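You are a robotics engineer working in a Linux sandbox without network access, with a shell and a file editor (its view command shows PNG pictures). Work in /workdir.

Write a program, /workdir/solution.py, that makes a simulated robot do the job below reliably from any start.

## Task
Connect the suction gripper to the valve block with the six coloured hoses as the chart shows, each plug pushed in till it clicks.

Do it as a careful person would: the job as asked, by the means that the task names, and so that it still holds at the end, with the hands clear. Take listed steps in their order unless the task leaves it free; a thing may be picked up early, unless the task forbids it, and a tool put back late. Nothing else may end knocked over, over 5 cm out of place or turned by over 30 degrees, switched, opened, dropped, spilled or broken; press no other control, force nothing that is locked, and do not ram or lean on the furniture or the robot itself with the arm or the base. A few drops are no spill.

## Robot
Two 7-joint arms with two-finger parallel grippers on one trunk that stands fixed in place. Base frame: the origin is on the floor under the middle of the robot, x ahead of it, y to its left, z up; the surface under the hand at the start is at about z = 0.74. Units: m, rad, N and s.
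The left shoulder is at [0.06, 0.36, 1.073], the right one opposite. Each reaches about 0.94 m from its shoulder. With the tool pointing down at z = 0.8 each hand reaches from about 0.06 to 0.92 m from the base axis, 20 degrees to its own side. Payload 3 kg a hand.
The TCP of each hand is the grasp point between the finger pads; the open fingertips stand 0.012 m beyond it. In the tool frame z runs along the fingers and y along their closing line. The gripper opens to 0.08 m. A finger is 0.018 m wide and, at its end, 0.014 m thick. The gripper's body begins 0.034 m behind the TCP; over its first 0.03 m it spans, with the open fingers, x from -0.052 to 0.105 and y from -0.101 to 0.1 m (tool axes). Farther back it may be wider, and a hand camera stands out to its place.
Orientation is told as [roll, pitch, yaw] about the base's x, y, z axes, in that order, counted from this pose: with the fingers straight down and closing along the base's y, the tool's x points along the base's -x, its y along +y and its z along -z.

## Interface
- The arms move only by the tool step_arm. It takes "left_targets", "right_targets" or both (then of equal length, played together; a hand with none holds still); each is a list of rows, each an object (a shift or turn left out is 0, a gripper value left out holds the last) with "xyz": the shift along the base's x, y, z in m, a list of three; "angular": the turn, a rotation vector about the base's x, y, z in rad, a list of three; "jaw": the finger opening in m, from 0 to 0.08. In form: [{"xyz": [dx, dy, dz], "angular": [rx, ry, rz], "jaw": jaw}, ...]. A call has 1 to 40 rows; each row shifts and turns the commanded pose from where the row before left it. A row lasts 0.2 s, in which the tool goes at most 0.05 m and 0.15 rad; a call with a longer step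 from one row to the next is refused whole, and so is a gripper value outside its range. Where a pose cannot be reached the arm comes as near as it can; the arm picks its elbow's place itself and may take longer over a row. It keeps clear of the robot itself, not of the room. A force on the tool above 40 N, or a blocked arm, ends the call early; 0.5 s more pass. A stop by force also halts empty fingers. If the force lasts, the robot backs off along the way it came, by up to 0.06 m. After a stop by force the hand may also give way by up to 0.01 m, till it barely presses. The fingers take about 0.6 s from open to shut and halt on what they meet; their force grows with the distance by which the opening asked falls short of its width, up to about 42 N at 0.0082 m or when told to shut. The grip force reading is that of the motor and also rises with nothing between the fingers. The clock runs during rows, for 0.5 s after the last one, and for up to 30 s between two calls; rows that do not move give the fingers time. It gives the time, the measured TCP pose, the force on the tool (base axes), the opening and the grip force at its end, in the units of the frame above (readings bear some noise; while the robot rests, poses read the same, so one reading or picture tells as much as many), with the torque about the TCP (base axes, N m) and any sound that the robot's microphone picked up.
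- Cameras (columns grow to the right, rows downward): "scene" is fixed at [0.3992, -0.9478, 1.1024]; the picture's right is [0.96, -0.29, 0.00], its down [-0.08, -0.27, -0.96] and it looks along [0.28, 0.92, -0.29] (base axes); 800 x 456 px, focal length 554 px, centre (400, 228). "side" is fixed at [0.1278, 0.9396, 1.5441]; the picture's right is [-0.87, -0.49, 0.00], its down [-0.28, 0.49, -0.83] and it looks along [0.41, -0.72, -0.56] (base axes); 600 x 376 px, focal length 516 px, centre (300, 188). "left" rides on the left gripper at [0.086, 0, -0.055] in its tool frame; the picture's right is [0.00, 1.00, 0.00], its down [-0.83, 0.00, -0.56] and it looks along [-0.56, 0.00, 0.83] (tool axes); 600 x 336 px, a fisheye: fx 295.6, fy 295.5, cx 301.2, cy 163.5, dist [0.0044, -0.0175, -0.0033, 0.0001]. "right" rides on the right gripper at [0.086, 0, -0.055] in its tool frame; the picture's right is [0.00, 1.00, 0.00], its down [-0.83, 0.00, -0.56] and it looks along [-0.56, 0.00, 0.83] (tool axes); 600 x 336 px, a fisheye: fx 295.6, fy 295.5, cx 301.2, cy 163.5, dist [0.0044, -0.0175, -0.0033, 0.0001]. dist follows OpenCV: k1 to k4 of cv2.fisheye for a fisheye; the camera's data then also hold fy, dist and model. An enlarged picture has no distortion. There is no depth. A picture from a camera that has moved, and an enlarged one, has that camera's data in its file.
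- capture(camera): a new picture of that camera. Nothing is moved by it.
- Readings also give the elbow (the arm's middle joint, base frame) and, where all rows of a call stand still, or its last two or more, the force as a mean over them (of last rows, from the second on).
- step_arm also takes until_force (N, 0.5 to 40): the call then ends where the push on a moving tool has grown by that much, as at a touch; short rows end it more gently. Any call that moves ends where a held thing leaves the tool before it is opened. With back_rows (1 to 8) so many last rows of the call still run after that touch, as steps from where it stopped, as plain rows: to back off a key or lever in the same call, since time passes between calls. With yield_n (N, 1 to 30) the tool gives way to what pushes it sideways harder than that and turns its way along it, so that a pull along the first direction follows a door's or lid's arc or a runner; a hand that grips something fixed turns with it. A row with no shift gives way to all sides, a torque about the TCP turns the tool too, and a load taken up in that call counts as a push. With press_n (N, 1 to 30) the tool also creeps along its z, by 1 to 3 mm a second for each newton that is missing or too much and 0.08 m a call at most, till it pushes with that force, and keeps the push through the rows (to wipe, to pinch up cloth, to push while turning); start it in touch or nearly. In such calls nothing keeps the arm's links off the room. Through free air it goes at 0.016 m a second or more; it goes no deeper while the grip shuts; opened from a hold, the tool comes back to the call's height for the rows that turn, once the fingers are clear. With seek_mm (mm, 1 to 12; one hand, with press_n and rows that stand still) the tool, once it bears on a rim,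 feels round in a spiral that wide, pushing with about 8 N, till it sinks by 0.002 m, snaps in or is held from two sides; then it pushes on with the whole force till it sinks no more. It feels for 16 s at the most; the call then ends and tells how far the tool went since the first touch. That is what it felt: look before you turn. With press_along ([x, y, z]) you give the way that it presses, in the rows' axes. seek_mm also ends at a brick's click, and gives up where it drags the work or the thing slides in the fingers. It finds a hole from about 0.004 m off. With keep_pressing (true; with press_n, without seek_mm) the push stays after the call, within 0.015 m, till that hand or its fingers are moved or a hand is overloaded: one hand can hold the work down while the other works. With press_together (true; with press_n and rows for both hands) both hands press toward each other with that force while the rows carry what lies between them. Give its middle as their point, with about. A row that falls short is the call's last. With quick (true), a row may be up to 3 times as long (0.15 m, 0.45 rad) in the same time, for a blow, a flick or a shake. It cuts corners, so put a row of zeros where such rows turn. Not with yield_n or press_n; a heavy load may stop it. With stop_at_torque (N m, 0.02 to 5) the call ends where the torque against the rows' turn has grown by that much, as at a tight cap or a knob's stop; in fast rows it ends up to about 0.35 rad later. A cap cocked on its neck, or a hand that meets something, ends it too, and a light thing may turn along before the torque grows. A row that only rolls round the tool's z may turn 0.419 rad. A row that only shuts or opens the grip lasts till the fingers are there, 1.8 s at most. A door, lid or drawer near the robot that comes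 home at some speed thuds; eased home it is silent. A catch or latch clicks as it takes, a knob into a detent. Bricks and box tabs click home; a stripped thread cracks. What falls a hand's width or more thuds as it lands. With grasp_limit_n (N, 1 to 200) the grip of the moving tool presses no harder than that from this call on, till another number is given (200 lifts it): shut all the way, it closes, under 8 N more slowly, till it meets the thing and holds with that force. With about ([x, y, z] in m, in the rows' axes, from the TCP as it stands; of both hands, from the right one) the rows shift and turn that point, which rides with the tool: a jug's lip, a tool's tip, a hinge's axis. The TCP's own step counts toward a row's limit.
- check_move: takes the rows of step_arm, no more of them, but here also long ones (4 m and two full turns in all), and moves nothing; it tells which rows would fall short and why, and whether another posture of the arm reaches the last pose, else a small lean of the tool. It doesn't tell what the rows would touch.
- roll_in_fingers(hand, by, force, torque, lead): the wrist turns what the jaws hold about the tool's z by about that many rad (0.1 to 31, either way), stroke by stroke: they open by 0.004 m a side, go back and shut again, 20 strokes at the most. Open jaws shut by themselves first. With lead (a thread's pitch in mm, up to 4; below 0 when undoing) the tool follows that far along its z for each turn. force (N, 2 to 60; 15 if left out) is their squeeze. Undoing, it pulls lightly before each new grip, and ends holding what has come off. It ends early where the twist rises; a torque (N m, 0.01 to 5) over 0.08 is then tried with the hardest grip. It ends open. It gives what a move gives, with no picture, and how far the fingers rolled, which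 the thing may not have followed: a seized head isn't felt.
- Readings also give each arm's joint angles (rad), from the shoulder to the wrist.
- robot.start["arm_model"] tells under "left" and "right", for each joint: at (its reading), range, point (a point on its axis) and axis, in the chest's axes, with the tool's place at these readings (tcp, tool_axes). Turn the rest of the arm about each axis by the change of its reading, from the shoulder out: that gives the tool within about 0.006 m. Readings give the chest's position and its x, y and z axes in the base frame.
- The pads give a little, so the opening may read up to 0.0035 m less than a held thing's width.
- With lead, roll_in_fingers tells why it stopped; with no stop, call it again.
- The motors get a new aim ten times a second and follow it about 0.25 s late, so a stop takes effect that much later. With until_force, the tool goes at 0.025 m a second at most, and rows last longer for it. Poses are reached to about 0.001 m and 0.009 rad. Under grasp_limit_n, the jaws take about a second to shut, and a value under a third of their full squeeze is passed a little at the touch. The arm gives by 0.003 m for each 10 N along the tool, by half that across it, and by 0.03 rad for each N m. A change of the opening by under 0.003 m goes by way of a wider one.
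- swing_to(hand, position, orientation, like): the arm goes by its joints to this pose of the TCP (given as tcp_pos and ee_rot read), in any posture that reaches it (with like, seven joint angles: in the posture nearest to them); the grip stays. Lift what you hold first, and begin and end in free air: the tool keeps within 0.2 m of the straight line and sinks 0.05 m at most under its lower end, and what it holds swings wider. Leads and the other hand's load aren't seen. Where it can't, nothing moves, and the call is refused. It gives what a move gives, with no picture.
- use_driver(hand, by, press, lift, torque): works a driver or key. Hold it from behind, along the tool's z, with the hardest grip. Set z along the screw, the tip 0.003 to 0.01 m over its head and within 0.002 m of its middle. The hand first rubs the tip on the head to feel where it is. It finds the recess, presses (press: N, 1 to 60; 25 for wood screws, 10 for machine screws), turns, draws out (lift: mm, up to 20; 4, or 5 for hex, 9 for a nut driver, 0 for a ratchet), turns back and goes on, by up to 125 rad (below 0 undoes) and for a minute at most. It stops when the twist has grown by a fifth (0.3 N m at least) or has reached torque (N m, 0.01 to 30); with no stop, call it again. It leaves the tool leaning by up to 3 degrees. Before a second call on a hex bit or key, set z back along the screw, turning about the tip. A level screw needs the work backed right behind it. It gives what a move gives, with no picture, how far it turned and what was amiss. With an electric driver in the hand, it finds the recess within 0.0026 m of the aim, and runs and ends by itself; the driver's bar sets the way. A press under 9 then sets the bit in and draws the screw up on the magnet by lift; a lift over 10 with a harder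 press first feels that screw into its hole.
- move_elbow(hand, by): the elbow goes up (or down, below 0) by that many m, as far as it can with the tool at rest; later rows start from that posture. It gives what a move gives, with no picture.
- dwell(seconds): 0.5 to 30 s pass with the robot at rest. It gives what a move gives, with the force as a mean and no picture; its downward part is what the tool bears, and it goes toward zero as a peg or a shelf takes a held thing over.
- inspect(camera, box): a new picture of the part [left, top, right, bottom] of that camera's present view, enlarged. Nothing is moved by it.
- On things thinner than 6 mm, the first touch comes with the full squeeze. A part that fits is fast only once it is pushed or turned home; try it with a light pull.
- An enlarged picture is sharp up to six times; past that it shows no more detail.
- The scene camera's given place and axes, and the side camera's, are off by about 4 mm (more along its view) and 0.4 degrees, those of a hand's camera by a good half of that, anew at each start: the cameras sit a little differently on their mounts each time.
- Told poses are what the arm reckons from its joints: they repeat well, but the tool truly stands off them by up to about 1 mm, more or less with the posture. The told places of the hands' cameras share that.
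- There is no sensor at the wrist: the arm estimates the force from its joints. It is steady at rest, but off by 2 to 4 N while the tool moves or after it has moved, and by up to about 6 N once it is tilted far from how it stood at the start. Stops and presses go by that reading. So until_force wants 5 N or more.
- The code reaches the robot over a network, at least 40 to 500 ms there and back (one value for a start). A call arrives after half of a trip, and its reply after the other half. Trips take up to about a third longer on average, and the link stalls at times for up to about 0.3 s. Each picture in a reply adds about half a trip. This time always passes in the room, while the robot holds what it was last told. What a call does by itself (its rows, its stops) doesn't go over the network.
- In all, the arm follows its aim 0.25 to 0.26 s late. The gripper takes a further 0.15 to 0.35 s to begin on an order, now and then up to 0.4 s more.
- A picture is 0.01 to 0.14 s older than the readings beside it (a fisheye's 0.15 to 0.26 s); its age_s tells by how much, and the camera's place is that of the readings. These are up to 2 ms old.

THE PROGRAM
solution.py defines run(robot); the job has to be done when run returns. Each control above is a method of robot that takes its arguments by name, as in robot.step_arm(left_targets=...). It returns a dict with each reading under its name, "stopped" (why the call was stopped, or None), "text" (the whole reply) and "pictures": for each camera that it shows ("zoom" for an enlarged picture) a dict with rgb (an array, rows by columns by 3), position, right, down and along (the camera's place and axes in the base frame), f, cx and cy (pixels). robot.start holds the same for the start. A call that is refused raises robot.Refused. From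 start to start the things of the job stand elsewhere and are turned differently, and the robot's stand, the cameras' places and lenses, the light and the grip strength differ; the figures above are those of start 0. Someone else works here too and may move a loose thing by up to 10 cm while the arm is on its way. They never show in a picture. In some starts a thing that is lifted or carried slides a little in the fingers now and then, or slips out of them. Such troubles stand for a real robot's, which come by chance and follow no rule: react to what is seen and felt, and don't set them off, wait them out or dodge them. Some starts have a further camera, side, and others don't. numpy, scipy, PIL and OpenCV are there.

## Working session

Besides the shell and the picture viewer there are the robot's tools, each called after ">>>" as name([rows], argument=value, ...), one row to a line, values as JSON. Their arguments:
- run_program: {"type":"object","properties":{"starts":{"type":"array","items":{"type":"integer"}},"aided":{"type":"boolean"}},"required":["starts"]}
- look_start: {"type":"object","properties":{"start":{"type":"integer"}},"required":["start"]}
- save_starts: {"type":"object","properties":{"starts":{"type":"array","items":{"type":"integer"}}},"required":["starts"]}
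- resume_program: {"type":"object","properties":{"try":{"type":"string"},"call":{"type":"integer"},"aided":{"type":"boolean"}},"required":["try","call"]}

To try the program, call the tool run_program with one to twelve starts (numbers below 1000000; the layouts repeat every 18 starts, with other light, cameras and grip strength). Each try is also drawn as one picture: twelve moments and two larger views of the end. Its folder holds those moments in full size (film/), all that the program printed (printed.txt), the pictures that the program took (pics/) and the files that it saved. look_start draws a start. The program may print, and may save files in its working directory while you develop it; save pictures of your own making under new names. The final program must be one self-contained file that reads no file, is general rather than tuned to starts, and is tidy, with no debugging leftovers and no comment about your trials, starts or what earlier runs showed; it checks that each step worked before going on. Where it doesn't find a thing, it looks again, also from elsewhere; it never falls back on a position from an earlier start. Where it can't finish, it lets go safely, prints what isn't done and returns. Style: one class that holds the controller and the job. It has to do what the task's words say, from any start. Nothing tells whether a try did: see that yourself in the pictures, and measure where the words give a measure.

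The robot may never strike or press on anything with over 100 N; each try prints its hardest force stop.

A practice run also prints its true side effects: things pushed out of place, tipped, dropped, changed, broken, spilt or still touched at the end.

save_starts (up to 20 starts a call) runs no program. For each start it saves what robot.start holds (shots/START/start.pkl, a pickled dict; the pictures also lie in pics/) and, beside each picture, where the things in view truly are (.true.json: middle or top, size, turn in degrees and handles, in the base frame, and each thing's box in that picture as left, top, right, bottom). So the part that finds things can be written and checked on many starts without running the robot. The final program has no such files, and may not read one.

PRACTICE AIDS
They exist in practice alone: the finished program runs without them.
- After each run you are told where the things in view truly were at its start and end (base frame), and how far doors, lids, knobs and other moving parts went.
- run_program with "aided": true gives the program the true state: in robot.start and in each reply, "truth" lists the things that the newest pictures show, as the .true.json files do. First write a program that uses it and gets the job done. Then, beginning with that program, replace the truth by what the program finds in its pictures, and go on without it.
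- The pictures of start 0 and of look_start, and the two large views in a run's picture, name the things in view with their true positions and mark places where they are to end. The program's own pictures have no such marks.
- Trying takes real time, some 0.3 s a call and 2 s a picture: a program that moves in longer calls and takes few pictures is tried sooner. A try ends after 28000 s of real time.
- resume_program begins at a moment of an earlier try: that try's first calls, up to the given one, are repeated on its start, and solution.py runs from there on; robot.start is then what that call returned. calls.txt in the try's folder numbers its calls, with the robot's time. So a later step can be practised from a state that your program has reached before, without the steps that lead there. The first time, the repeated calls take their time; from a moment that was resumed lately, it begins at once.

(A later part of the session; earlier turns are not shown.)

```bash
cd /workdir && cat src/a_geom.py && cat src/z_dev.py
```

```text
"""Connects the suction gripper to the valve block with six hoses, as the chart shows.

The hand cameras find the ports, read the chart and map the hoses. Each hose is taken by its
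plugs, one in each hand, and each plug is pushed in till it clicks. A plug that the hand cannot
get at is first drawn or carried by its hose to a free place on the table. If one plug of a hose
is lost when the other is already in, that one is pulled out again and the hose is done anew.

A pose is [x, y, z, yaw, tilt, lean]. At yaw 0 the hand camera looks along the base's x; tilt
tips the hand back toward its camera, and lean tips it toward one of its fingers.
"""
import contextlib
import functools
import itertools
from types import SimpleNamespace as Record

import cv2
import numpy as np
from scipy import ndimage
from scipy.optimize import linear_sum_assignment, minimize
from scipy.spatial import cKDTree
from scipy.spatial.transform import Rotation

HANDS = ("left", "right")
SIDE = {"left": 1.0, "right": -1.0}
OTHER = {"left": "right", "right": "left"}
HUES = {"red": 1.0, "orange": 22.0, "yellow": 53.0, "green": 133.0, "blue": 220.0}
COLOURS = (*HUES, "black")
LETTERS = "ABCDEF"

# Sizes of the work, in m.
TABLE = 0.74
PLUG_RADIUS = 0.007
PLUG_HALF = 0.0235
HOSE_RADIUS = 0.0025
HOSE_LENGTH = 0.58
PORT_HEIGHT = 0.035
PORT_PITCH = 0.038
RING_RADIUS = 0.0075
SEATED = 0.011  # from a port's ring to the middle of a plug that has clicked home
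CHART_SIZE = (0.42, 0.297)
CHART_LEAN = np.radians(30)
BAR_LENGTH, BAR_PITCH, BAR_WIDTH, LOWEST_BAR, LETTER_COLUMN = 0.233, 0.0304, 0.021, 0.065, 0.142

# Sizes of the robot, in m.
FINGERTIP, FINGER_HALF_WIDTH, FINGER_THICKNESS = 0.012, 0.009, 0.014
WRIST_BACK, WRIST_ASIDE, WRIST_REACH, WRIST_SPACING = 0.207, 0.088, 0.713, 0.27
PAD_SPACING = 0.092  # between the middles of the open pads
PAD_MIDDLE = np.array([0.0, 0.0392, 0.0966])  # where a true hand camera sees them, in its axes
CAMERA_AXES = np.array([[0.0, 1.0, 0.0], [-0.83, 0.0, -0.56], [-0.56, 0.0, 0.83]])  # in the tool frame
TOOL_DOWN = np.diag([-1.0, 1.0, -1.0])

GRIP_BACK = 0.009  # a plug is gripped this far behind its middle, to be pushed in
NOSE = 0.014  # or this far before it, to be pulled out of a corner
DEEP, SHALLOW = 0.0008, 0.0045  # the fingertips' height in a plug's grip; a shallow one passes over hoses
READY_TILTS = (0.26, 0.38, 0.15)  # with these, the hand clears the block as it pushes a plug in
DRAWN_SPAN = 0.595  # on the table, from a plug that is drawn by its hose to the hand that draws it
# A hand's distance from the far plug, and its height, as it lays down a hose that hangs from it.
UNREELING = np.array([(0.055, 0.65), (0.07, 0.57), (0.2, 0.46), (0.36, 0.31), (0.5, 0.18), (0.59, 0.095)])
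HOVER = 0.06  # the last look before a grip is taken from this far above it
STANDOFF = 0.021  # a plug is pushed in from this far before its seat
DRAWING_HEIGHT = TABLE + 0.095
TRAVEL_HEIGHT = TABLE + 0.15
SURVEY_HEIGHT = TABLE + 0.295
UP = np.array([0.0, 0.0, 1.0])
SEARCH_AREA = (0.62, 0.98), (-0.65, 0.65)  # the spans of x and y in which the blocks are looked for

# How long the robot keeps at it.
PATIENCE = 24  # turns at a hose in all; a turn in which no hose is found counts as five
MOST_STEPS = 26  # looks, grips and draws in one turn


# ---------------------------------------------------------------------------- geometry

def unit(angle):
    """The direction in the table's plane that has this angle to the base's x."""
    return np.stack([np.cos(angle), np.sin(angle)], -1)


def ahead(angle):
    """The same as unit, with a z."""
    return np.array([np.cos(angle), np.sin(angle), 0.0])


def distance(one, other):
    """The distance between two places or poses, as seen from above."""
    return np.linalg.norm(one[:2] - other[:2])


def bearing(vector):
    return np.arctan2(vector[..., 1], vector[..., 0])


def wrap(angle, middle=0.0):
    """The same angle, within half a turn of middle."""
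    return (angle - middle + np.pi) % (2 * np.pi) - np.pi + middle


def make_pose(place, yaw=0.0, tilt=0.0, lean=0.0):
    return np.array([*place, yaw, tilt, lean], float)


def shifted(pose, by):
    return pose + np.array([*by, 0.0, 0.0, 0.0])


def at_height(pose, z):
    return shifted(pose, UP * (z - pose[2]))


def tool_axes(pose):
    return Rotation.from_euler("ZYX", pose[3:] * [1, -1, 1]).as_matrix() @ TOOL_DOWN


def lattice(*spans, step=0.012):
    """Points that fill a box, given as a (low, high) span for each axis."""
    ticks = [np.linspace(low, high, int(np.ceil(abs(high - low) / step)) + 1) for low, high in spans]
    return np.stack(np.meshgrid(*ticks, indexing="ij"), -1).reshape(-1, len(spans))


@functools.lru_cache
def hand_parts(jaw):
    """The two fingers, the body, the camera, the box opposite it and the wrist, as points in the tool frame."""
    finger = np.vstack([lattice((-0.009, 0.009), (0.0, FINGER_THICKNESS), (-0.008, FINGERTIP)),
                        lattice((-0.011, 0.011), (0.0, 0.026), (-0.034, -0.034))]) + [0, jaw / 2, 0]
    body = np.vstack([lattice((-0.022, 0.022), (-0.102, 0.102), (-0.034, -0.034)),
                      lattice((-0.031, 0.031), (-0.103, 0.103), (-0.1, -0.06), step=0.03)])
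    camera = lattice((0.072, 0.105), (-0.02, 0.02), (-0.085, -0.048), step=0.02)
    box = lattice((-0.052, -0.033), (-0.019, 0.019), (-0.084, -0.047), step=0.02)
    wrist = lattice((-0.05, 0.05), (-0.05, 0.05), (-0.26, -0.12), step=0.1)
    return [finger, finger * [1, -1, 1], body, camera, box, wrist]


def carried(pose, points):
    """Where points of the tool frame lie with the tool at this pose."""
    return pose[:3] + points @ tool_axes(pose).T


def hand_points(pose, jaw=0.03):
    return carried(pose, np.vstack(hand_parts(round(jaw, 3))))


def hands_apart(poses):
    """Whether the left hand lies wholly to the left of the right one, with room for the forearms."""
    if len(poses) < 2:
        return True
    left, right = (hand_points(poses[hand])[:, 1] for hand in HANDS)
    wrists = [carried(poses[hand], -WRIST_BACK * UP)[1] for hand in HANDS]
    return left.min() > right.max() + 0.04 and wrists[0] - wrists[1] > WRIST_SPACING


def make_box(origin, axes, *spans):
    """A solid that covers the given spans along the rows of axes, counted from origin."""
    low, high = np.array(spans, float).T
    return Record(middle=origin + (low + high) / 2 @ axes, axes=axes, half=(high - low) / 2)


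def box_corners(box):
    return box.middle + np.array(list(itertools.product((-1, 1), repeat=3))) * box.half @ box.axes


def gap_to(points, boxes):
    """The least distance from the points to any of the boxes; below 0 inside one."""
    return min((np.abs((points - box.middle) @ box.axes.T) - box.half).max(-1).min() for box in boxes)


def level_axes(yaw):
    """Rows: ahead, to the left, up."""
    return np.array([ahead(yaw), ahead(yaw + np.pi / 2), UP])


def port_places(row):
    """The six ports of a row that has its middle at [x, y, yaw], from left to right."""
    offsets = np.outer(PORT_PITCH * (2.5 - np.arange(6)), ahead(row[2] + np.pi / 2))
    return offsets + [row[0], row[1], TABLE + PORT_HEIGHT]


def block_solids(row, suction):
    """The body of a block, with the suction gripper's cups or with the valve block's valves and feet."""
    body, cups = ((0.0, 0.075), (-0.127, 0.127), (0.0, 0.071)), ((0.031, 0.07), (-0.113, 0.113), (0.0, 0.103))
    valves, feet = ((0.024, 0.07), (-0.111, 0.111), (0.0, 0.093)), ((0.02, 0.06), (-0.147, 0.147), (0.0, 0.012))
    return [make_box(np.array([row[0], row[1], TABLE]), level_axes(row[2]), *spans)
            for spans in ((body, cups) if suction else (body, valves, feet))]


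def plug_solid(port, yaw):
    """A plug that is in a port, with the space below it."""
    return make_box(port, level_axes(yaw), (-0.034, 0.0), (-0.006, 0.006), (-PORT_HEIGHT, 0.001))


def chart_points(chart, across, up):
    """Points on the face of a chart that stands at [x, y, yaw]; across runs to its right."""
    x, y, yaw = np.moveaxis(np.asarray(chart), -1, 0)[..., None]
    back = up * np.sin(CHART_LEAN)
    return np.stack(np.broadcast_arrays(x + across * np.sin(yaw) + back * np.cos(yaw),
                                        y - across * np.cos(yaw) + back * np.sin(yaw),
                                        TABLE + up * np.cos(CHART_LEAN)), -1)


def chart_solid(chart):
    foot, right, top = chart_points(chart, np.array([0.0, 1.0, 0.0]), np.array([0.0, 0.0, 1.0]))
    axes = np.array([right - foot, top - foot, np.cross(top - foot, right - foot)])
    return make_box(foot, axes, (-CHART_SIZE[0] / 2, CHART_SIZE[0] / 2), (0.0, CHART_SIZE[1]), (0.0, 0.02))


def polish(score, guess, scale):
    """The values near guess with the highest score; scale is the size of the first steps."""
    size = len(guess)
    found = minimize(lambda step: -score(guess + step * scale), np.zeros(size), method="Nelder-Mead",
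                     options={"initial_simplex": np.vstack([np.zeros(size), np.eye(size)]),
                              "xatol": 0.03, "fatol": 1e-4, "maxfev": 70 * size})
    return guess + found.x * scale, -found.fun




# ===== development logging (not part of the final program)
import time as _t, pickle as _pk, traceback as _tb
np.set_printoptions(precision=4, suppress=True, linewidth=200)
_LOG = open("log.txt", "w"); _T0 = _t.time(); _N = [0]; _J = [None]
_BGR = dict(red=(0,0,255),orange=(0,140,255),yellow=(0,255,255),green=(0,255,0),blue=(255,80,0),black=(255,0,255))
def _log(*a):
    print("%6.1f" % _J[0].reply["clock"], *a, file=_LOG, flush=True)
def _g(g):
    return None if g is None else "%s %s %s d=%.3f jaw=%.3f c=%.2f" % (g.colour, ("SHALLOW" if g.lift == SHALLOW else "READY") if g.ready else "plug" if g.radius > .005 else "hose", g.pose.round(3), g.slack, g.jaw, g.cost)
def _draw(view, ends=(), grips=(), name="map"):
    im = (np.clip(view.image*200, 0, 255)).astype(np.uint8)[:, :, ::-1].copy(); im[view.inland <= 0] //= 2; im[~view.seen] = (90, 60, 60)
    px = lambda p: np.int32(((p-view.origin)/view.step)[..., ::-1]*16)
    for e in ends:
        for q in px(e.course[::2]): cv2.circle(im, tuple(map(int, q)), 10, (255, 255, 255), -1, cv2.LINE_AA, 4)
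        if e.plug: cv2.polylines(im, [px(local_points(e.plug.middle, e.plug.heading, np.array([[-.024,.011],[.01,.011],[.03,0],[.01,-.011],[-.024,-.011]])))], True, _BGR[e.colour], 1, cv2.LINE_AA, 4)
    for g in grips:
        for s in (1, -1):
            cv2.polylines(im, [px(local_points(g.pose[:2], g.pose[3], np.array([[-.009,g.jaw/2],[.009,g.jaw/2],[.009,g.jaw/2+.014],[-.009,g.jaw/2+.014]])*[1,s]))], True, (255,255,0), 1, cv2.LINE_AA, 4)
    _N[0] += 1; f = "m%03d_%s.jpg" % (_N[0], name); cv2.imwrite(f, im[::-1, ::-1], [1, 92]); return f
def _wrap(owner, name, before=None, after=None):
    f = owner[name] if isinstance(owner, dict) else getattr(owner, name)
    def w(*a, **k):
        if before: before(*a, **k)
        try: r = f(*a, **k)
        except Setback as e:
            _log("  !!", name, e); raise
        if after: after(r, *a, **k)
        return r
    owner.__setitem__(name, w) if isinstance(owner, dict) else setattr(owner, name, w)
_C = [0]; _CAP = 1500
class _TimeUp(BaseException): pass
class _Robot:
    def __init__(s, r): s.r = r; s.start = r.start; s.Refused = r.Refused
    def __getattr__(s, n):
        def f(**k):
            if _J[0].reply["clock"] > _CAP: raise _TimeUp
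            _C[0] += 1; r = getattr(s.r, n)(**k)
            if n == "swing_to": _log("SWING", k["hand"], _J[0].reply[k["hand"]+"_joint angles"], r[k["hand"]+"_joint angles"], r["stopped"])
            if n == "step_arm":
                for h in HANDS:
                    if h + "_targets" in k:
                        print("%6.1f     #%d %s n=%d" % (r["clock"], _C[0], h[0], len(k[h+"_targets"])), {a: b for a, b in k.items() if "targets" not in a and a != "press_along"} or "", r[h+"_tcp_pos"], r[h+"_ee_rot"], "err", (1e3*(r[h+"_tcp_pos"]-_J[0].pose[h][:3])).round(1), "F", r[h+"_force"], "w", r[h+"_width"], "J", np.round(r[h+"_joint angles"], 1), file=_LOG)
                x = [l[:110 if "as much as" in l else 400] for l in r["text"].split("\n") if not l.startswith(("left_", "right_", "chest", "clock", "stops so far")) and "joints allow" not in l]
                if x: print("           ", x, file=_LOG)
            return r
        return f
_V = [None, None]
def _fg(r, site, hand, view, end, *a): _V[:] = view, end
_wrap(globals(), "find_grips", after=_fg)
def _mv(r, s, *a, **k):
    _V[:] = r, None
    _pk.dump(dict(args=a[:5], site=s.site, pose=s.pose, held=s.held), open("v%04d.pkl" % s.reply["clock"], "wb"))
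_wrap(HoseJob, "map_of", after=_mv)
_wrap(HoseJob, "find_blocks", after=lambda r, s: _log("blocks", s.site.rows, r, s.camera_error))
_wrap(globals(), "fit_ports", after=lambda r, *a: _log("fit_ports", r))
_wrap(globals(), "read_letters", after=lambda r, *a: _log("letters", r, a[1]))
_wrap(HoseJob, "read_chart", after=lambda r, s, _: _log("chart", s.site.ports))
_F = {}
def _le(r, s, view, colour):
    _F[colour] = r; _log("  ends", colour, {h[0]: (e.place.round(3), round(float(e.trust), 2)) for h, e in r.items()})
    if any(s.held.values()) or view is not s.table_view: _log("   ", _draw(view, r.values()))
_wrap(HoseJob, "loose_ends", after=_le)
_wrap(HoseJob, "next_hose", before=lambda s: _F.clear(), after=lambda r, s: _log("NEXT", r[0], "call", _C[0], _draw(s.table_view, [e for x in _F.values() for e in x.values()], choose_grips(s.site, s.table_view, r[1], {}).values(), "next")))
_wrap(HoseJob, "take", before=lambda s, g: _log("take", {h[0]: _g(x) for h, x in g.items()}))
_wrap(HoseJob, "look_closely", after=lambda r, s, h, g: _log("close", h[0], _g(r), _V[1] and _V[1].plug and round(_V[1].plug.clarity, 2), _draw(_V[0], [_V[1]] if _V[1] else [], [r] if r else [], "close")))
_wrap(HoseJob, "close_on", after=lambda r, s, h, g, p: _log("gripped" if s.held[h] else "MISSED", h[0], getattr(g, "width", None)))
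_wrap(globals(), "plan_laying", after=lambda r, *a: _log("laying", r and {h[0]: p[-1].round(3) for h, p in r.items()}))
_wrap(globals(), "plan_relaying", after=lambda r, *a: _log("RELAY", r and [p[:3].round(2) for p in r]))
_wrap(globals(), "plan_drawing", after=lambda r, *a: _log("drawing", r[0] if r[0] is None else r[0].round(3), round(float(r[1]), 2)))
for _n in ("draw", "lay_out", "lay_down", "put_down", "carry_to_ports", "check_ports", "pull_out"):
    _wrap(HoseJob, _n, before=lambda s, *a, _n=_n, **k: _log(_n, *a, k or ""))
_wrap(HoseJob, "bring_in", after=lambda r, *a: r and _log("BROUGHT IN"))
_wrap(HoseJob, "push_in", before=lambda s, h, c: _log("push_in", h[0], c, "seat", seat_pose(s.site, h, c, s.held[h].pose)))
_wrap(globals(), "port_colours", after=lambda r, *a: _log("port_colours", {c: v.round(2) for c, v in r.items()}))
import os as _os
_K = int(_os.getcwd().split("start")[-1]) if "start" in _os.getcwd() else 0
_DONE = set()
def _slip(s, h, c):
    n = len(s.site.seated) + 1
    if 500 <= _K < 600 and n in ((2, 8, 12), (4, 7, 10), (2, 6, 10))[_K % 3] and n not in _DONE:
        _DONE.add(n); _log("INJECT SLIP", h, c)
        s.robot.step_arm(**{h + "_targets": [{"jaw": 0.035}] * 3}); s.reply = s.robot.step_arm(**{h + "_targets": [{"jaw": 0.0}]})
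_wrap(HoseJob, "push_in", before=_slip)
_print = print
def print(*a, **k):
    if "file" in k or not str(a[0]).startswith("Trying"): return _print(*a, **k)
    _log(*a)
def run(robot):
    job = HoseJob(_Robot(robot)); _J[0] = job
    try: job.run()
    except _TimeUp: print("TIME CAP", job.unfinished())
    finally:
        _log("END wall %.0f" % (_t.time() - _T0)); print("clock", job.reply["clock"], "wall %.0f" % (_t.time() - _T0))
```

```bash
cd /workdir && cat src/b_vision.py
```

```text
# ---------------------------------------------------------------------------- pictures

def camera_axes(picture):
    return np.array([picture["right"], picture["down"], picture["along"]])


def lens_scale(picture, angle):
    """The distance from a fisheye picture's centre, in focal lengths, of a ray at this angle."""
    return angle * np.polyval([*picture["dist"][::-1], 1.0], np.minimum(angle, 1.3) ** 2)


def project(picture, points):
    """The pixels (column, row) at which a picture shows these points."""
    local = (points - picture["position"]) @ camera_axes(picture).T
    if picture.get("model") == "fisheye":
        radius = np.hypot(local[..., 0], local[..., 1]) + 1e-9
        scale = lens_scale(picture, np.arctan2(radius, local[..., 2])) / radius
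    else:
        scale = 1 / np.maximum(local[..., 2], 1e-3)
    focal = [picture["f"], picture.get("fy", picture["f"])]
    return (local[..., :2] * scale[..., None] * focal + [picture["cx"], picture["cy"]]).astype(np.float32)


def pixel_ray(picture, pixel):
    """The ray through a pixel of a fisheye picture, in the camera's axes."""
    offset = (np.asarray(pixel) - [picture["cx"], picture["cy"]]) / [picture["f"], picture["fy"]]
    angles = np.linspace(0, 1.2, 400)
    angle = np.interp(np.linalg.norm(offset), lens_scale(picture, angles), angles)
    return np.array([*(np.sin(angle) * offset / np.linalg.norm(offset)), np.cos(angle)])


def sample(image, pixels):
    return ndimage.map_coordinates(image, [pixels[..., 1], pixels[..., 0]], order=1)


def blur(image, sigma):
    return cv2.GaussianBlur(image.astype(np.float32), (0, 0), sigma)


def disc(radius):
    return cv2.getStructuringElement(cv2.MORPH_ELLIPSE, (2 * int(round(radius)) + 1,) * 2)


def ramp(value, zero, one):
    return np.clip((value - zero) / (one - zero), 0, 1).astype(np.float32)


def balanced(picture):
    """The picture with the colour of its bright ground, table or paper, taken as white."""
    rgb = picture["rgb"].astype(np.float32)
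    pixels = rgb[::3, ::3].reshape(-1, 3)
    level = pixels.min(1)
    low, high = np.percentile(level, [65, 95])
    return rgb / np.maximum(np.median(pixels[(level >= low) & (level <= high)], 0), 1.0)


def colour_layers(image, light=1.0):
    """How much each pixel of a balanced image looks like each hose colour, and like brass."""
    hue, saturation, value = cv2.split(cv2.cvtColor(np.maximum(image, 0), cv2.COLOR_RGB2HSV))
    chroma = saturation * value / light
    vivid = ramp(chroma, 0.12, 0.24) * ramp(saturation, 0.22, 0.42)

    def near(middle, width):
        return ramp(np.abs((hue - middle + 180) % 360 - 180), width + 2.5, width - 2.5)

    widths = {"red": 10.5, "orange": 9.5, "yellow": 7.5, "green": 35.0, "blue": 30.0}
    layers = {colour: vivid * near(HUES[colour], widths[colour]) for colour in HUES}
    layers["black"] = ramp(value / light, 0.62, 0.45) * ramp(chroma, 0.2, 0.12)
    layers["brass"] = ramp(chroma, 0.08, 0.2) * ramp(saturation, 0.18, 0.35) * near(42.0, 11.0)
    return layers


def camera_error(pictures):
    """How far a hand camera truly sits from its told place, in its own axes.

    The open finger pads are the only things that stay dark in all of its pictures."""
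    brightest = blur(np.max([balanced(picture).mean(2) for picture in pictures], 0), 1.0)
    picture, rays, areas = pictures[0], [], []
    for sign in (-1, 1):
        pad = PAD_MIDDLE + [sign * PAD_SPACING / 2, 0, 0]
        column, row = project(picture, picture["position"] + pad @ camera_axes(picture)).astype(int)
        left, top = column - 45, row - 50
        window = brightest[top:row + 50, left:column + 45]
        dark = (window < np.percentile(window, 10) + 0.2).astype(np.uint8)
        count, _, stats, middles = cv2.connectedComponentsWithStats(
            cv2.morphologyEx(dark, cv2.MORPH_OPEN, disc(2)))
        if count < 2:
            return np.zeros(3)
        largest = 1 + np.argmax(stats[1:, cv2.CC_STAT_AREA])
        areas.append(stats[largest, cv2.CC_STAT_AREA])
        rays.append(pixel_ray(picture, middles[largest] + [left, top]))
    error = PAD_MIDDLE - (rays[0] + rays[1]) / 2 * PAD_SPACING / (rays[1][0] - rays[0][0])
    return error if max(areas) < 1.2 * min(areas) and np.abs(error).max() < 0.01 else np.zeros(3)


# ---------------------------------------------------------------------------- ports and chart

def ring_points(places, yaw, radius):
    turn = np.linspace(0, 2 * np.pi, 14, endpoint=False)[:, None]
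    return places[..., None, :] + radius * (np.cos(turn) * ahead(yaw + np.pi / 2) + np.sin(turn) * UP)


def ring_scores(picture, brass, places, yaw):
    """How well the picture shows a port's brass ring at each of these places."""
    inner, ring, outer = (sample(brass, project(picture, ring_points(places, yaw, radius))).mean(-1)
                          for radius in (0.002, RING_RADIUS, 0.0135))
    return ring - 0.5 * inner - outer


def brass_of(picture):
    return blur(colour_layers(balanced(picture))["brass"], 0.7)


def spot_ports(pictures):
    """The two likeliest rows of ports in the pictures, each by the hand on its side."""
    step = 0.002
    xs, ys = (np.arange(*span, step) for span in SEARCH_AREA)
    grid = np.stack(np.broadcast_arrays(xs[:, None], ys, TABLE + PORT_HEIGHT), -1)
    rings = np.max([ring_scores(picture, brass_of(picture), grid, 0.0) for picture in pictures], 0, initial=0) ** 0.7
    yaws = np.arange(-0.3, 0.31, 0.03)
    patterns = [np.round(port_places([0, 0, yaw])[:, :2] / step).astype(int) for yaw in yaws]
    totals = np.array([sum(np.roll(rings, -offset, (0, 1)) for offset in pattern) for pattern in patterns])
    rows = []
    for _ in HANDS:
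        k, i, j = np.unravel_index(totals.argmax(), totals.shape)
        rows.append(np.array([xs[i], ys[j], yaws[k]]))
        totals[:, :, np.abs(ys - ys[j]) < 7 * PORT_PITCH] = 0
    return dict(zip(HANDS, sorted(rows, key=lambda row: -row[1])))


def fit_ports(picture, row):
    """The row of ports that best fits a close picture, and the score of its faintest ring."""
    brass = brass_of(picture)

    def scores(row):
        return ring_scores(picture, brass, port_places(row), row[2])

    guesses = row + lattice((-0.01, 0.01), (-0.008, 0.008), (0.0, 0.0), step=0.002)
    row = max(guesses, key=lambda row: scores(row).mean())
    row, _ = polish(lambda row: scores(row).mean(), row, np.array([0.001, 0.001, 0.01]))
    return row, scores(row).min()


def port_colours(picture, row, out):
    """How much of each colour a picture shows so far out from each port of a row."""
    layers = colour_layers(balanced(picture))
    spots = lattice((-out - 0.002, -out + 0.002), (-0.002, 0.002), (0.006, 0.006), step=0.002) @ level_axes(row[2])
    pixels = project(picture, port_places(row)[:, None] + spots)
    return {colour: sample(layers[colour], pixels).mean(1) for colour in COLOURS}


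def block_shade(picture, row):
    """The brightness of a block's face between its ports."""
    ports = port_places(row)
    return float(np.median(sample(balanced(picture).mean(2), project(picture, (ports[1:] + ports[:-1]) / 2))))


BAR_HEIGHTS = LOWEST_BAR + BAR_PITCH * np.arange(5, -1, -1)


def find_chart(picture, x_span, y_span):
    """The chart's place [x, y, yaw], the colours of its bars from the top down, and how sure they are."""
    layers = colour_layers(balanced(picture))
    layers = [blur(layers[colour], 1.0) for colour in COLOURS]
    painted = np.max(layers, 0)
    along = np.array([-0.108, -0.085, -0.06, 0.06, 0.085, 0.108])
    rim = BAR_WIDTH / 2 - 0.003
    bars = [a.ravel() for a in np.broadcast_arrays(along, BAR_HEIGHTS[:, None] + rim * np.array([1, -1] * 3))]
    gaps = [a.ravel() for a in np.broadcast_arrays(along[::5], np.r_[BAR_HEIGHTS + BAR_PITCH / 2, 0.045][:, None])]
    ends = [a.ravel() for a in np.broadcast_arrays((BAR_LENGTH / 2 + 0.007) * np.array([-1, 1]), BAR_HEIGHTS[:, None])]

    def matches(chart):
        pixels = project(picture, chart_points(chart, *bars))
        return np.stack([sample(layer, pixels).reshape(*pixels.shape[:-2], 6, 6).mean(-1) for layer in layers], -1)

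    def score(chart):
        match = matches(chart)
        blank = sum(sample(painted, project(picture, chart_points(chart, *part))).mean(-1) for part in (gaps, ends))
        return match.max(-1).mean(-1) + match.max(-2).mean(-1) - 0.6 * blank

    guesses = lattice(x_span, np.array(y_span) / 3, (-0.05, 0.05), step=0.007) * [1, 3, 14]
    starts = guesses[np.argsort(-score(guesses))[:4]]
    chart, _ = max((polish(score, start, np.array([0.004, 0.01, 0.04])) for start in starts), key=lambda fit: fit[1])
    match = matches(chart)
    rows, columns = linear_sum_assignment(-match)
    return chart, [COLOURS[k] for k in columns], np.sort(match[rows, columns])[1]


def letter_shapes():
    """The capitals A to F, 36 px high."""
    def arc(x, y, rx, ry, first, last):
        return [(x + rx * np.cos(a), y + ry * np.sin(a)) for a in np.radians(np.linspace(first, last, 12))]

    strokes = {
        "A": [[(-13, 15), (0, -15), (13, 15)], [(-9, 6), (9, 6)]],
        "B": [[(-11, 15), (-11, -15), *arc(2, -8, 8, 7, -90, 90), (-11, -1), *arc(3, 7, 9, 8, -90, 90), (-11, 15)]],
        "C": [arc(1, 0, 13, 15, 35, 325)],
        "D": [[(-11, 15), (-11, -15), *arc(-1, 0, 13, 15, -90, 90), (-11, 15)]],
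        "E": [[(11, -15), (-10, -15), (-10, 15), (11, 15)], [(-10, 0), (9, 0)]],
        "F": [[(11, -15), (-9, -15), (-9, 15)], [(-9, 1), (10, 1)]]}
    shapes = []
    for letter in LETTERS:
        ink = np.zeros((46, 46), np.uint8)
        cv2.polylines(ink, [np.int32(np.round(line)) + 23 for line in strokes[letter]], False, 1, 5)
        shapes.append(blur(ink, 2.0))
    return shapes


def read_letters(picture, chart):
    """The number of the letter beside each bar, and by how much this reading beats the next best."""
    grey = balanced(picture).mean(2)
    across, up = np.meshgrid(np.arange(-56, 57) * 0.00061, np.arange(38, -35, -1) * 0.00061)
    match = np.zeros((6, 6))
    for k, height in enumerate(BAR_HEIGHTS):
        points = chart_points(chart, LETTER_COLUMN + across.ravel(), height + up.ravel())
        cell = blur(-sample(grey, project(picture, points)).reshape(across.shape), 1.0)
        match[k] = [cv2.matchTemplate(cell, shape, cv2.TM_CCOEFF_NORMED).max() for shape in letter_shapes()]
    orders = np.array(list(itertools.permutations(range(6))))
    totals = match[np.arange(6), orders].sum(1)
    best, second = np.argsort(-totals)[:2]
    legible = np.sort(match[np.arange(6), orders[best]])[1] > 0.55
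    return list(orders[best]), (totals[best] - totals[second]) * legible


# ---------------------------------------------------------------------------- hoses

def hidden_pixels(picture, outlines):
    """The pixels that lie outside the lens or behind one of the convex things outlined by points."""
    hidden = np.ones(picture["rgb"].shape[:2], np.uint8)
    cv2.circle(hidden, (int(picture["cx"]), int(picture["cy"])), int(picture["f"]), 0, -1)
    for points in outlines:
        if len(points) <= 8:  # only a box's corners; its edges bulge in a fisheye picture
            points = np.linspace(points[:, None], points[None], 5).reshape(-1, 3)
        offsets = points - picture["position"]
        points = points[offsets @ picture["along"] > 0.3 * np.linalg.norm(offsets, axis=1)]
        if len(points) > 2:
            cv2.fillConvexPoly(hidden, cv2.convexHull(np.int32(project(picture, points))), 1)
    hidden[[0, -1]] = hidden[:, [0, -1]] = 1
    return cv2.dilate(hidden, disc(2))


def table_outline(bright, step):
    """The part of a map that is table: the hull of its largest bright patch, without the thin legs."""
    patches = cv2.morphologyEx(cv2.morphologyEx(bright.astype(np.uint8), cv2.MORPH_CLOSE, disc(0.005 / step)),
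                               cv2.MORPH_OPEN, np.ones((int(0.04 / step) | 1,) * 2, np.uint8))
    table = np.zeros_like(patches)
    outlines, _ = cv2.findContours(patches, cv2.RETR_EXTERNAL, cv2.CHAIN_APPROX_SIMPLE)
    if outlines:
        cv2.fillConvexPoly(table, cv2.convexHull(max(outlines, key=cv2.contourArea)), 1)
    return table > 0


def bulky_things(view):
    """The ground covered by the plugs in a map, each with the raised bit of hose behind it."""
    side = np.array([(0.0235, 0.003), (0.011, 0.007), (-0.018, 0.007), (-0.024, 0.003), (-0.035, 0.002)])
    outline, bulky = np.vstack([side, side[::-1] * [1, -1]]), np.zeros_like(view.things)
    for plug in itertools.chain(*view.plugs.values()):
        if plug.clarity > 1.12:
            corners = (local_points(plug.middle, plug.heading, outline) - view.origin) / view.step
            cv2.fillPoly(bulky, [np.int32(16 * corners[:, ::-1])], 1.0, shift=4)
    return bulky


def long_strands(layer, step, core):
    """A colour's layer without its specks, the glints on the plugs' brass, and patches that show little core."""
    _, labels, stats, _ = cv2.connectedComponentsWithStats((layer > 0.4).astype(np.uint8))
    lengths = np.hypot(stats[:, cv2.CC_STAT_WIDTH], stats[:, cv2.CC_STAT_HEIGHT]) * step
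    cored = np.bincount(labels.ravel(), core.ravel()) > 0.2 * stats[:, cv2.CC_STAT_AREA]
    return layer * (cored & (lengths > 0.032))[labels]


def top_view(pictures, x_span, y_span, step, outlines, height=TABLE + PLUG_RADIUS, wider=None):
    """A map of a level plane, each part taken from the nearest camera that sees it.

    inland is the distance from the table's edge; a close map takes it from a wider one."""
    xs, ys = np.arange(*x_span, step), np.arange(*y_span, step)
    grid = np.stack(np.broadcast_arrays(xs[:, None], ys, height), -1)
    image, nearest = np.ones(grid.shape, np.float32), np.full(grid.shape[:2], np.inf)
    for picture in pictures:
        pixels = project(picture, grid)
        hidden = cv2.remap(hidden_pixels(picture, outlines + picture["hands"]), pixels, None, cv2.INTER_NEAREST,
                           borderValue=1)
        ranges = np.where(hidden, np.inf, np.linalg.norm(grid - picture["position"], axis=-1))
        closer = ranges < nearest
        image[closer] = cv2.remap(balanced(picture), pixels, None, cv2.INTER_CUBIC)[closer]
        nearest = np.minimum(nearest, ranges)
    seen = np.isfinite(nearest)
    square = np.ones((int(0.033 / step) | 1,) * 2, np.uint8)
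    ground = cv2.morphologyEx(blur(image.min(2), 0.002 / step) * seen, cv2.MORPH_CLOSE, square)
    layers = colour_layers(image, np.maximum(blur(ground, 0.004 / step), 0.5))
    if wider:
        inland = look_up(wider, wider.inland, grid[..., :2])
    else:
        inland = ndimage.distance_transform_edt(table_outline(seen & (image.max(2) > 0.55), step)) * step
    bright = ramp(image.max(2), 0.5, 0.7)
    for name, layer in layers.items():
        layer *= np.where(inland > 0, 1.0, 0.0 if name == "black" else bright)
    deep_black = image.max(2) < (0.21 if wider else 1.0)  # from close by, this tells a black hose from a shadow
    view = Record(origin=np.array([xs[0], ys[0]]), step=step, image=image, seen=seen, layers=layers, inland=inland,
                  things=np.max(list(layers.values()), 0),
                  strands={name: long_strands(layers[name], step, deep_black | (name != "black")) for name in COLOURS})
    view.plugs = {colour: find_plugs(view, colour) for colour in COLOURS}
    view.bulky = bulky_things(view)
    return view


def look_up(view, layer, places):
    """The values of one of a map's layers at these places."""
    return sample(layer, ((places - view.origin) / view.step)[..., ::-1])


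def local_points(middles, headings, offsets):
    """Points at offsets (ahead, to the left) from each middle."""
    headings = np.asarray(headings)[..., None]
    return (np.asarray(middles)[..., None, :] + offsets[:, :1] * unit(headings)
            + offsets[:, 1:] * unit(headings + np.pi / 2))


def both_sides(offsets):
    return np.vstack([offsets, offsets * [1, -1]])


# The looks of a plug: (offsets from its middle, weight of its colour there, weight of brass there).
PLUG_PATTERN = (
    (both_sides(lattice((-0.017, 0.002), (0.003, 0.0055), step=0.004)), 1.0, 0.0),
    (both_sides(lattice((-0.022, 0.006), (0.0095, 0.012), step=0.005)), -0.5, 0.0),
    (both_sides(lattice((-0.032, -0.027), (0.006, 0.006), step=0.003)), -0.15, 0.0),
    (both_sides(lattice((0.009, 0.012), (0.001, 0.005), step=0.004)), -0.2, 0.2),
    (lattice((0.015, 0.023), (-0.001, 0.001), step=0.003), -0.2, 0.25),
    (lattice((0.033, 0.045), (-0.004, 0.004), step=0.004), -0.3, -0.1),
    (lattice((-0.042, -0.022), (0.0, 0.0), step=0.004), 0.25, 0.0))


def find_plugs(view, colour):
    """The plugs of one colour in a map, the clearest first."""
    own, brass = (blur(view.layers[name], 0.001 / view.step) for name in (colour, "brass"))
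    offsets = np.vstack([part for part, _, _ in PLUG_PATTERN])
    weights = np.vstack([np.tile([a, b], (len(part), 1)) / len(part) for part, a, b in PLUG_PATTERN])

    def score(plug):
        places = local_points(plug[..., :2], plug[..., 2], offsets)
        return look_up(view, own, places) @ weights[:, 0] + look_up(view, brass, places) @ weights[:, 1]

    bulk = blur(own, 0.004 / view.step)
    peaks = np.argwhere((bulk > 0.5) & (bulk == cv2.dilate(bulk, np.ones((int(0.016 / view.step) | 1,) * 2))))
    trials = np.array([(*(shift * unit(heading)), heading) for heading in np.radians(np.arange(-180, 180, 10))
                       for shift in (0.0, 0.004, 0.008, 0.012, 0.016)])
    plugs = []
    for peak in sorted(peaks, key=lambda peak: -bulk[tuple(peak)])[:14]:
        guesses = trials + [*(view.origin + peak * view.step), 0]
        scores = score(guesses)
        if scores.max() > 0.55:
            plug, clarity = polish(score, guesses[scores.argmax()], np.array([0.002, 0.002, 0.08]))
            plugs.append(Record(middle=plug[:2], heading=wrap(plug[2]), clarity=clarity))
    kept = []
    for plug in sorted(plugs, key=lambda plug: -plug.clarity):
        if plug.clarity > 0.8 and all(np.linalg.norm(plug.middle - k.middle) > 0.035 for k in kept):
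            kept.append(plug)
    return kept


TRACE_STEP = 0.006


def smooth(course):
    padded = np.pad(course, ((4, 4), (0, 0)), "reflect", reflect_type="odd")
    return ndimage.gaussian_filter1d(padded, 1.2, axis=0)[4:-4]


def trace_hose(view, colour, start, heading, length):
    """Follows a hose from one of its ends, also under other hoses; gives points TRACE_STEP apart."""
    own = blur(view.layers[colour], 0.0018 / view.step)
    unknown = np.maximum(blur(view.things, 0.002 / view.step), ~view.seen)
    gain = 1.5 * own + 0.55 * np.minimum(1.5 * unknown, 1) * (1 - own)
    turns = np.radians([-22, -13, -6, 0, 6, 13, 22])
    paths, headings, totals = np.array([[start]]), np.array([heading]), np.zeros(1)
    for _ in range(int(length / TRACE_STEP)):
        parents = np.repeat(np.arange(len(paths)), len(turns))
        headings = (headings[:, None] + turns).ravel()
        places = paths[parents, -1] + TRACE_STEP * unit(headings)
        gains = look_up(view, gain, places)
        if paths.shape[1] > 8:
            gains[np.abs(paths[parents, :-6] - places[:, None]).max(2).min(1) < 0.008] = -0.3
        totals = totals[parents] + gains - 2.5 * np.tile(turns, len(paths)) ** 2
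        order = np.argsort(-totals)
        cells = np.round(np.column_stack([places / 0.003, headings / 0.2]))[order] @ [1, 1e3, 1e6]
        keep = order[np.sort(np.unique(cells, return_index=True)[1])[:120]]
        paths = np.concatenate([paths[parents[keep]], places[keep, None]], 1)
        headings, totals = headings[keep], totals[keep]
    return smooth(paths[0])


def support(view, colour, course):
    """The share of a course that shows the hose, of as much as is in sight."""
    own = look_up(view, cv2.dilate(view.layers[colour], disc(0.002 / view.step)), course)
    return own.sum() / (look_up(view, view.seen.astype(np.float32), course).sum() + 3)


def hose_end(view, colour, plug, length=HOSE_LENGTH):
    """A plug with the course of its hose."""
    course = trace_hose(view, colour, plug.middle - PLUG_HALF * unit(plug.heading), plug.heading + np.pi, length)
    return Record(colour=colour, plug=plug, course=course, slack=PLUG_HALF, place=plug.middle,
                  trust=plug.clarity + support(view, colour, course[:35]))


def far_end(colour, course):
    """The end that a hose with this course has, when its plug cannot be made out."""
    return Record(colour=colour, plug=None, course=course[::-1], slack=PLUG_HALF, place=course[-1], trust=0.0)


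def find_ends(view, colour, taken=()):
    """The ends of one hose that a map shows, the clearest first, but for those at the taken places."""
    ends = [hose_end(view, colour, plug) for plug in view.plugs[colour][:4]
            if all(distance(plug.middle, place) > 0.06 for place in taken)]
    ends = sorted((end for end in ends if end.trust > 1.6), key=lambda end: -end.trust)
    first = next((end for end in ends if end.plug.clarity > 1.1), None)
    if not first:
        return []
    others = [end for end in ends if end is not first
              and (end.plug.clarity > 1.2 or distance(end.place, first.course[-1]) < 0.07)]
    return [first, *others[:1]]


def stretch_near(view, colour, place, heading, slack):
    """The stretch of hose near a place where it heads for a plug that is slack away, or None."""
    offsets = lattice((-0.012, 0.012), (0.0, 0.0), step=0.004)
    shifts = lattice((0.024, 0.024), (-0.035, 0.035), step=0.001)
    starts = local_points(place, heading, shifts)
    turns = np.linspace(-0.6, 0.6, 9)[:, None]
    own = look_up(view, blur(view.layers[colour], 0.0012 / view.step), local_points(starts, heading + turns, offsets))
    scores = own.mean(-1) - 3 * np.abs(shifts[:, 1])
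    turn, start = np.unravel_index(scores.argmax(), scores.shape)
    if scores.max() < 0.35:
        return None
    course = trace_hose(view, colour, starts[start], heading + turns[turn, 0] + np.pi, 0.06)
    return Record(colour=colour, plug=None, course=course, slack=slack - 0.024, place=place, trust=0.0)


def lying_on(view, end):
    """The colours of the hoses that lie on top of this one."""
    course = ndimage.zoom(end.course, (4, 1), order=1)
    hidden = course[look_up(view, view.layers[end.colour], course) < 0.3]
    return {colour for colour in COLOURS if colour != end.colour
            and (look_up(view, view.layers[colour], hidden) > 0.7).any()}


def side_room(view, things, middles, headings, radius):
    """The free room to the left and to the right of a hose or plug, where the fingers would go."""
    across = np.arange(0.001 + 2.5 * view.step, 0.031, 0.001)
    rooms = []
    for side in (1, -1):
        offsets = np.stack(np.meshgrid(np.linspace(-0.011, 0.011, 12), side * (radius + across)), -1)
        found = look_up(view, things, local_points(middles, headings, offsets.reshape(-1, 2)))
        blocked = found.reshape(len(middles), len(across), -1).max(-1) > 0.55
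        rooms.append(np.where(blocked, across, across[-1]).min(1))
    return np.transpose(rooms)
```

```bash
cd /workdir && grep -n "port_colours\|check_ports" runs/018_start203/log.txt | cut -c1-600; ./hl 018 203 440 520 -a | cut -c1-220; cat offline.py; ls runs/018_start203/pics | tail -40
```

```text
314: 467.6 check_ports 
317: 472.2 port_colours {'red': array([0., 1., 0., 0., 0., 0.], dtype=float32), 'orange': array([0.  , 0.  , 0.  , 0.  , 0.  , 0.94], dtype=float32), 'yellow': array([0., 0., 1., 0., 0., 0.], dtype=float32), 'green': array([0., 0., 0., 1., 0., 0.], dtype=float32), 'blue': array([1., 0., 0., 0., 0., 0.], dtype=float32), 'black': array([0., 0., 0., 0., 1., 0.], dtype=float32)}
318: 472.2 port_colours {'red': array([0.95, 0.  , 0.  , 0.  , 0.  , 0.  ], dtype=float32), 'orange': array([0.04, 0.  , 0.  , 0.41, 0.  , 0.  ], dtype=float32), 'yellow': array([0.  , 0.  , 0.  , 0.  , 0.84, 0.  ], dtype=float32), 'green': array([0., 1., 0., 0., 0., 0.], dtype=float32), 'blue': array([0., 0., 1., 0., 0., 0.], dtype=float32), 'black': array([0.  , 0.  , 0.  , 0.  , 0.  , 0.98], dtype=float32)}
397: 582.6 check_ports 
400: 587.4 port_colours {'red': array([0., 1., 0., 0., 0., 0.], dtype=float32), 'orange': array([0.  , 0.  , 0.  , 0.  , 0.  , 0.87], dtype=float32), 'yellow': array([0., 0., 1., 0., 0., 0.], dtype=float32), 'green': array([0., 0., 0., 1., 0., 0.], dtype=float32), 'blue': array([1., 0., 0., 0., 0., 0.], dtype=float32), 'black': array([0., 0., 0., 0., 1., 0.], dtype=float32)}
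401: 587.4 port_colours {'red': array([1., 0., 0., 0., 0., 0.], dtype=float32), 'orange': array([0., 0., 0., 1., 0., 0.], dtype=float32), 'yellow': array([0., 0., 0., 0., 1., 0.], dtype=float32), 'green': array([0., 1., 0., 0., 0., 0.], dtype=float32), 'blue': array([0., 0., 1., 0., 0., 0.], dtype=float32), 'black': array([0.  , 0.  , 0.  , 0.  , 0.  , 0.99], dtype=float32)}
442 #200 l n=27 [.7314, .2132, .8498] [-.002, -.264, -.005] err [.2 .5 -.2] F [1.8, .8, -.8] w .0122 J [.4 .6 -.1 1.9 .1 .4 .2]
442 #200 r n=27 [.7307, -.1591, .8497] [-.003, -.26, -.005] err [.5 .3 -.3] F [-1.1, -.5, .6] w .0122 J [.3 .7 -0. 1.8 -.1 .4 .4]
442 push_in l red seat [.7522 .2126 .7829 -.0021 .26]
444 #201 l n=4 [.7315, .2126, .8031] [-.002, -.26, -.005] err [.3 -.1 .2] F [1.0, .1, -.7] w .0122 J [.4 .7 -.1 1.8 .1 .3 .2]
445 #202 l n=3 [.732, .2125, .7834] [-.002, -.26, -.005] err [.8 -.2 .5] F [3.6, .6, .5] w .0122 J [.3 .8 -.1 1.8 .1 .3 .2]
449 #203 l n=17 {'until_force': 23} [.7579, .2121, .7833] [-.002, -.255, -.007] err [-4.3 -.5 .4] F [-13.8, -1.2, 2.2] w .0122 J [
['heard: snap']
451 #204 l n=1 [.7579, .2121, .7833] [-.001, -.255, -.005] err [-4.3 -.5 .4] F [.9, -.2, -1.4] w .0241 J [.3 .8 -.1 1.7 .1 .4 .2]
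453 #205 l n=5 [.7622, .2131, .8905] [-.002, -.258, -.005] err [-0. .5 .5] F [3.4, -.2, -.8] w .0241 J [.3 .6 -.1 1.7 .1 .5 .2]
457 #206 l n=16 [.4993, .401, 1.0354] [-.001, .002, -.002] err [.3 .5 .4] F [1.7, 1.5, -.5] w .0241 J [.2 -.3 -.3 2.5 -.1 1. -0.]
457 push_in r red seat [.7512 -.1594 .7827 -.0026 .26]
458 #207 r n=4 [.7306, -.159, .8027] [-.003, -.262, -.002] err [.4 .4 -0.] F [-1.0, -.1, 1.6] w .0122 J [.3 .8 -.1 1.8 -.1 .4 .4]
460 #208 r n=3 [.7309, -.159, .783] [-.003, -.262, -.002] err [.7 .4 .3] F [-1.6, -1.3, 1.1] w .0122 J [.3 .8 -.1 1.8 -.1 .3 .4]
464 #209 r n=17 {'until_force': 23} [.7519, -.1601, .7827] [-.005, -.253, -.008] err [-9.3 -.6 -0.] F [-5.7, -2.8, 1.0] w .0122 J 
['heard: snap', touch]
465 #210 r n=1 [.7519, -.1601, .7827] [-.003, -.253, -.007] err [0. 0.] F [-1.6, -.5, -.7] w .0241 J [.3 .8 -0. 1.7 -.1 .4 .4]
467 #211 r n=5 [.7521, -.159, .8896] [-.004, -.257, -.007] err [.2 1.1 -.4] F [-.9, .0, .7] w .0241 J [.3 .6 -0. 1.7 -.1 .6 .4]
467 check_ports
472 #212 l n=16 [.7142, .156, .8899] [-.004, -.197, -.005] err [0. .3 -.1] F [1.0, 1.0, .3] w .0799 J [.4 .6 -.1 1.8 -0. .6 .3]
472 #212 r n=16 [.7139, -.2537, .8901] [.0, -.211, .004] err [.9 .6 .1] F [-.1, -.3, .6] w .0799 J [.2 .5 -0. 1.9 -.1 .5 .2]
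472 port_colours {'red': ([0., 1., 0., 0., 0.,], dtype=float32), 'orange': ([0. , 0. , 0. , 0. , 0. , .94], dtype=float32), 'yello
472 port_colours {'red': ([.95, 0. , 0. , 0. , 0. ,], dtype=float32), 'orange': ([.04, 0. , 0. , .41, 0. ,], dtype=float32), 'yell
476 #215 l n=12 [.4983, .2009, 1.0356] [-.002, .002, -.004] err [-.7 .4 .6] F [2.3, 1.4, -.3] w .0799 J [.4 -.2 -.1 2.4 -0. .9 .4]
476 #215 r n=12 [.4994, -.2983, 1.0351] [.003, -.009, .002] err [.4 1.2 .1] F [-1.3, -1.4, .4] w .0799 J [.1 -.3 -0. 2.5 0. .9 .1]
476 NEXT orange call 217 m025_next
476 pull_out left orange
482 #218 l n=16 [.7519, .0615, .8424] [-.004, -.258, -.002] err [-0. .9 -.3] F [1.3, .5, -1.4] w .0238 J [.5 .8 -.1 1.5 -.1 .6 .5]
483 #219 l n=2 [.7522, .0613, .8231] [-.004, -.258, .0] err [.3 .7 .4] F [1.4, 1.1, -.7] w .0238 J [.5 .9 -.1 1.5 -.1 .5 .5]
484 #220 l n=3 [.7517, .0614, .8028] [-.004, -.258, .0] err [-.2 .8 .1] F [1.9, .9, 1.0] w .0238 J [.5 .9 -.1 1.5 -.1 .5 .5]
487 #221 l n=12 {'until_force': 8} [.7519, .0608, .7832] [-.004, -.258, -.002] err [-0. .2 .5] F [3.0, 1.0, .6] w .0238 J [.5 .9 -
489 #222 l n=1 [.7521, .0603, .7834] [-.004, -.258, -.002] err [.2 -.3 .7] F [3.4, -.6, -.1] w .0122 J [.5 .9 -.1 1.5 -.1 .5 .5]
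489 gripped l .0122
493 #223 l n=17 {'until_force': 20} [.7216, .0608, .7833] [-.004, -.258, -.002] err [-.3 .1 .6] F [1.9, -.2, -.3] w .0122 J [.5 .9
['heard: pop']
495 #224 l n=4 [.7211, .0611, .8355] [-.004, -.258, -.002] err [-.8 .4 .5] F [.5, .5, -1.4] w .0122 J [.5 .8 -.1 1.7 -.1 .5 .5]
496 #225 r n=4 [.4995, -.2983, 1.0344] [.003, -.007, .004] err [.5 1.2 -.6] F [-1.8, -.5, .6] w .0799 J [.1 -.3 -0. 2.5 0. .9 .1]
496 ends orange {}
496 m026_map
496 drawing [.703 .561 .835 1.571 .26] 3.8
496 draw left [.703 .5605 .835 1.5708 .26]
502 #227 l n=28 [.7085, .3977, .8355] [-.006, -.257, 1.056] err [5.5 -162.8 .5] F [1.3, .2, .4] w .0 J [.4 .6 -.4 1.9 .1 .5 1.1]
['heard: thud', 'stopped in row 20 (left hand): the held thing left the tool; the commanded pose is now the measured one']
504 #228 l n=1 [.7087, .3963, .8352] [-.005, -.256, 1.054] err [.2 -1.4 -.3] F [1.6, 1.3, 1.2] w .0201 J [.4 .6 -.4 1.9 .1 .5 1.1]
504 !! draw the orange hose slipped from the left hand
504 Trying again: the orange hose slipped from the left hand.
508 #229 l n=16 [.4994, .199, 1.0346] [.003, .0, -.003] err [.4 -1.5 -.4] F [1.9, .0, -.7] w .0799 J [.6 -.2 -.3 2.4 -.1 .9 .4]
508 #229 r n=16 [.4999, -.2979, 1.0345] [.003, -.007, .002] err [.9 1.6 -.5] F [.0, -.9, .3] w .0799 J [.1 -.3 -0. 2.5 0. .9 .1]
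508 ends orange {'l': (([.66 , .281]), 2.36), 'r': (([.751, -.267]), .0)}
508 m027_map
508 take {'l': 'orange READY [.656 .271 .755 1.229 .26] d=.009 jaw=.026 c=.00'}
515 #232 l n=19 [.6564, .2691, .8137] [.004, -.262, 1.227] err [.4 -1.5 -1.] F [.3, .4, -.5] w .0258 J [.6 .6 -.4 2. -.1 .5 1.6]
515 close l orange READY [.658 .275 .755 1.199 .26] d=.009 jaw=.026 c=.00 1.23 m028_close
516 #234 l n=2 [.6588, .2725, .7937] [.003, -.262, 1.201] err [.5 -2.3 -1.] F [1.0, 1.7, -.1] w .0258 J [.5 .6 -.4 2. -.1 .5 1.5]
517 #235 l n=3 [.6587, .2735, .774] [.003, -.262, 1.201] err [.4 -1.3 -.7] F [2.1, 1.4, -1.4] w .0258 J [.5 .7 -.3 2. -.1 .5 1.5]
519 #236 l n=2 [.6581, .2739, .7748] [.004, -.262, 1.192] err [-.2 -.9 .1] F [2.1, .2, -2.1] w .0258 J [.5 .7 -.3 2. -.1 .5 1.5]
import sys,glob,re,pickle
exec(open('/workdir/src/a_geom.py').read()+open('/workdir/src/b_vision.py').read()+open('/workdir/src/c_plan.py').read())
import dev
np.set_printoptions(precision=3,suppress=True)
def site_of(run):
    L=open(run+'/log.txt').read()
    arr=lambda t:np.array(t.replace(',',' ').split(),float)
    a=[arr(x) for x in re.findall(r'array\(\[(.*?)\]',re.search(r' blocks .*',L)[0])]
    chart=arr(re.findall(r'letters .* \[(.*?)\]\n',L)[-1])
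    rows=dict(left=a[0],right=a[1]); c='blue red yellow green black orange'.split()
    return Record(shoulders={h:np.array([.06,.36*SIDE[h],1.073]) for h in HANDS},rows=rows,misses=[],face=min(r[0] for r in rows.values()),middle=np.mean([r[1] for r in rows.values()]),
      solids=[b for r in rows.values() for b in block_solids(r,r[1]<0)]+[chart_solid(chart)],ports={'left':dict(zip(c,range(6))),'right':dict(zip(c,[2,0,4,1,5,3]))},err=dict(left=a[2],right=a[3]),seated={})
def surveys(run,site):
    F=sorted(glob.glob(run+'/pics/*_left.json')+glob.glob(run+'/pics/*_right.json')); import json
    ok=[f for f in F if abs(json.load(open(f))['position'][0]-site.face+.36)<.004 and abs(json.load(open(f))['position'][2]-1.09)<.004 and '000_' not in f]
    for f,g in zip(ok,ok[1:]):
        if 'left' in f and 'right' in g and F.index(g)==F.index(f)+1:
            P=[]
            for h,x in zip(HANDS,(f,g)):
                p=dev.load(x[:-5]); tcp=p['position']+[.086,0,-.055]; p['position']=p['position']+site.err[h]@camera_axes(p)
                p['hands']=[carried(make_pose(tcp),q) for q in hand_parts(0.08)[:2]]; P.append(p)
            yield f,top_view(P,(site.face-.38,site.face+.2),(site.middle-.75,site.middle+.75),.0015,[box_corners(b) for b in site.solids])
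def view_of(run,t):
    """the map made at second t of a run, and the state then"""
    d=pickle.load(open(min(glob.glob(run+'/v*.pkl'),key=lambda f:abs(int(f[-8:-4])-t)),'rb')); a=d['args']
    if isinstance(d['site'].seated,set): d['site'].seated={(c,h):plug_solid(port_of(d['site'],h,c),d['site'].rows[h][2]) for c,h in d['site'].seated}
    return top_view(*a[:4],[box_corners(b) for b in d['site'].solids],*a[4:]),Record(**d)
191_right.json
191_right.png
193_left.json
193_left.png
200_right.json
200_right.png
221_left.json
221_left.png
222_right.json
222_right.png
224_left.json
224_left.png
231_right.json
231_right.png
251_left.json
251_left.png
252_right.json
252_right.png
255_left.json
255_left.png
256_right.json
256_right.png
265_right.json
265_right.png
270_left.json
270_left.png
271_right.json
271_right.png
273_left.json
273_left.png
282_right.json
282_right.png
285_right.json
285_right.png
287_right.json
287_right.png
309_left.json
309_left.png
310_right.json
310_right.png
```

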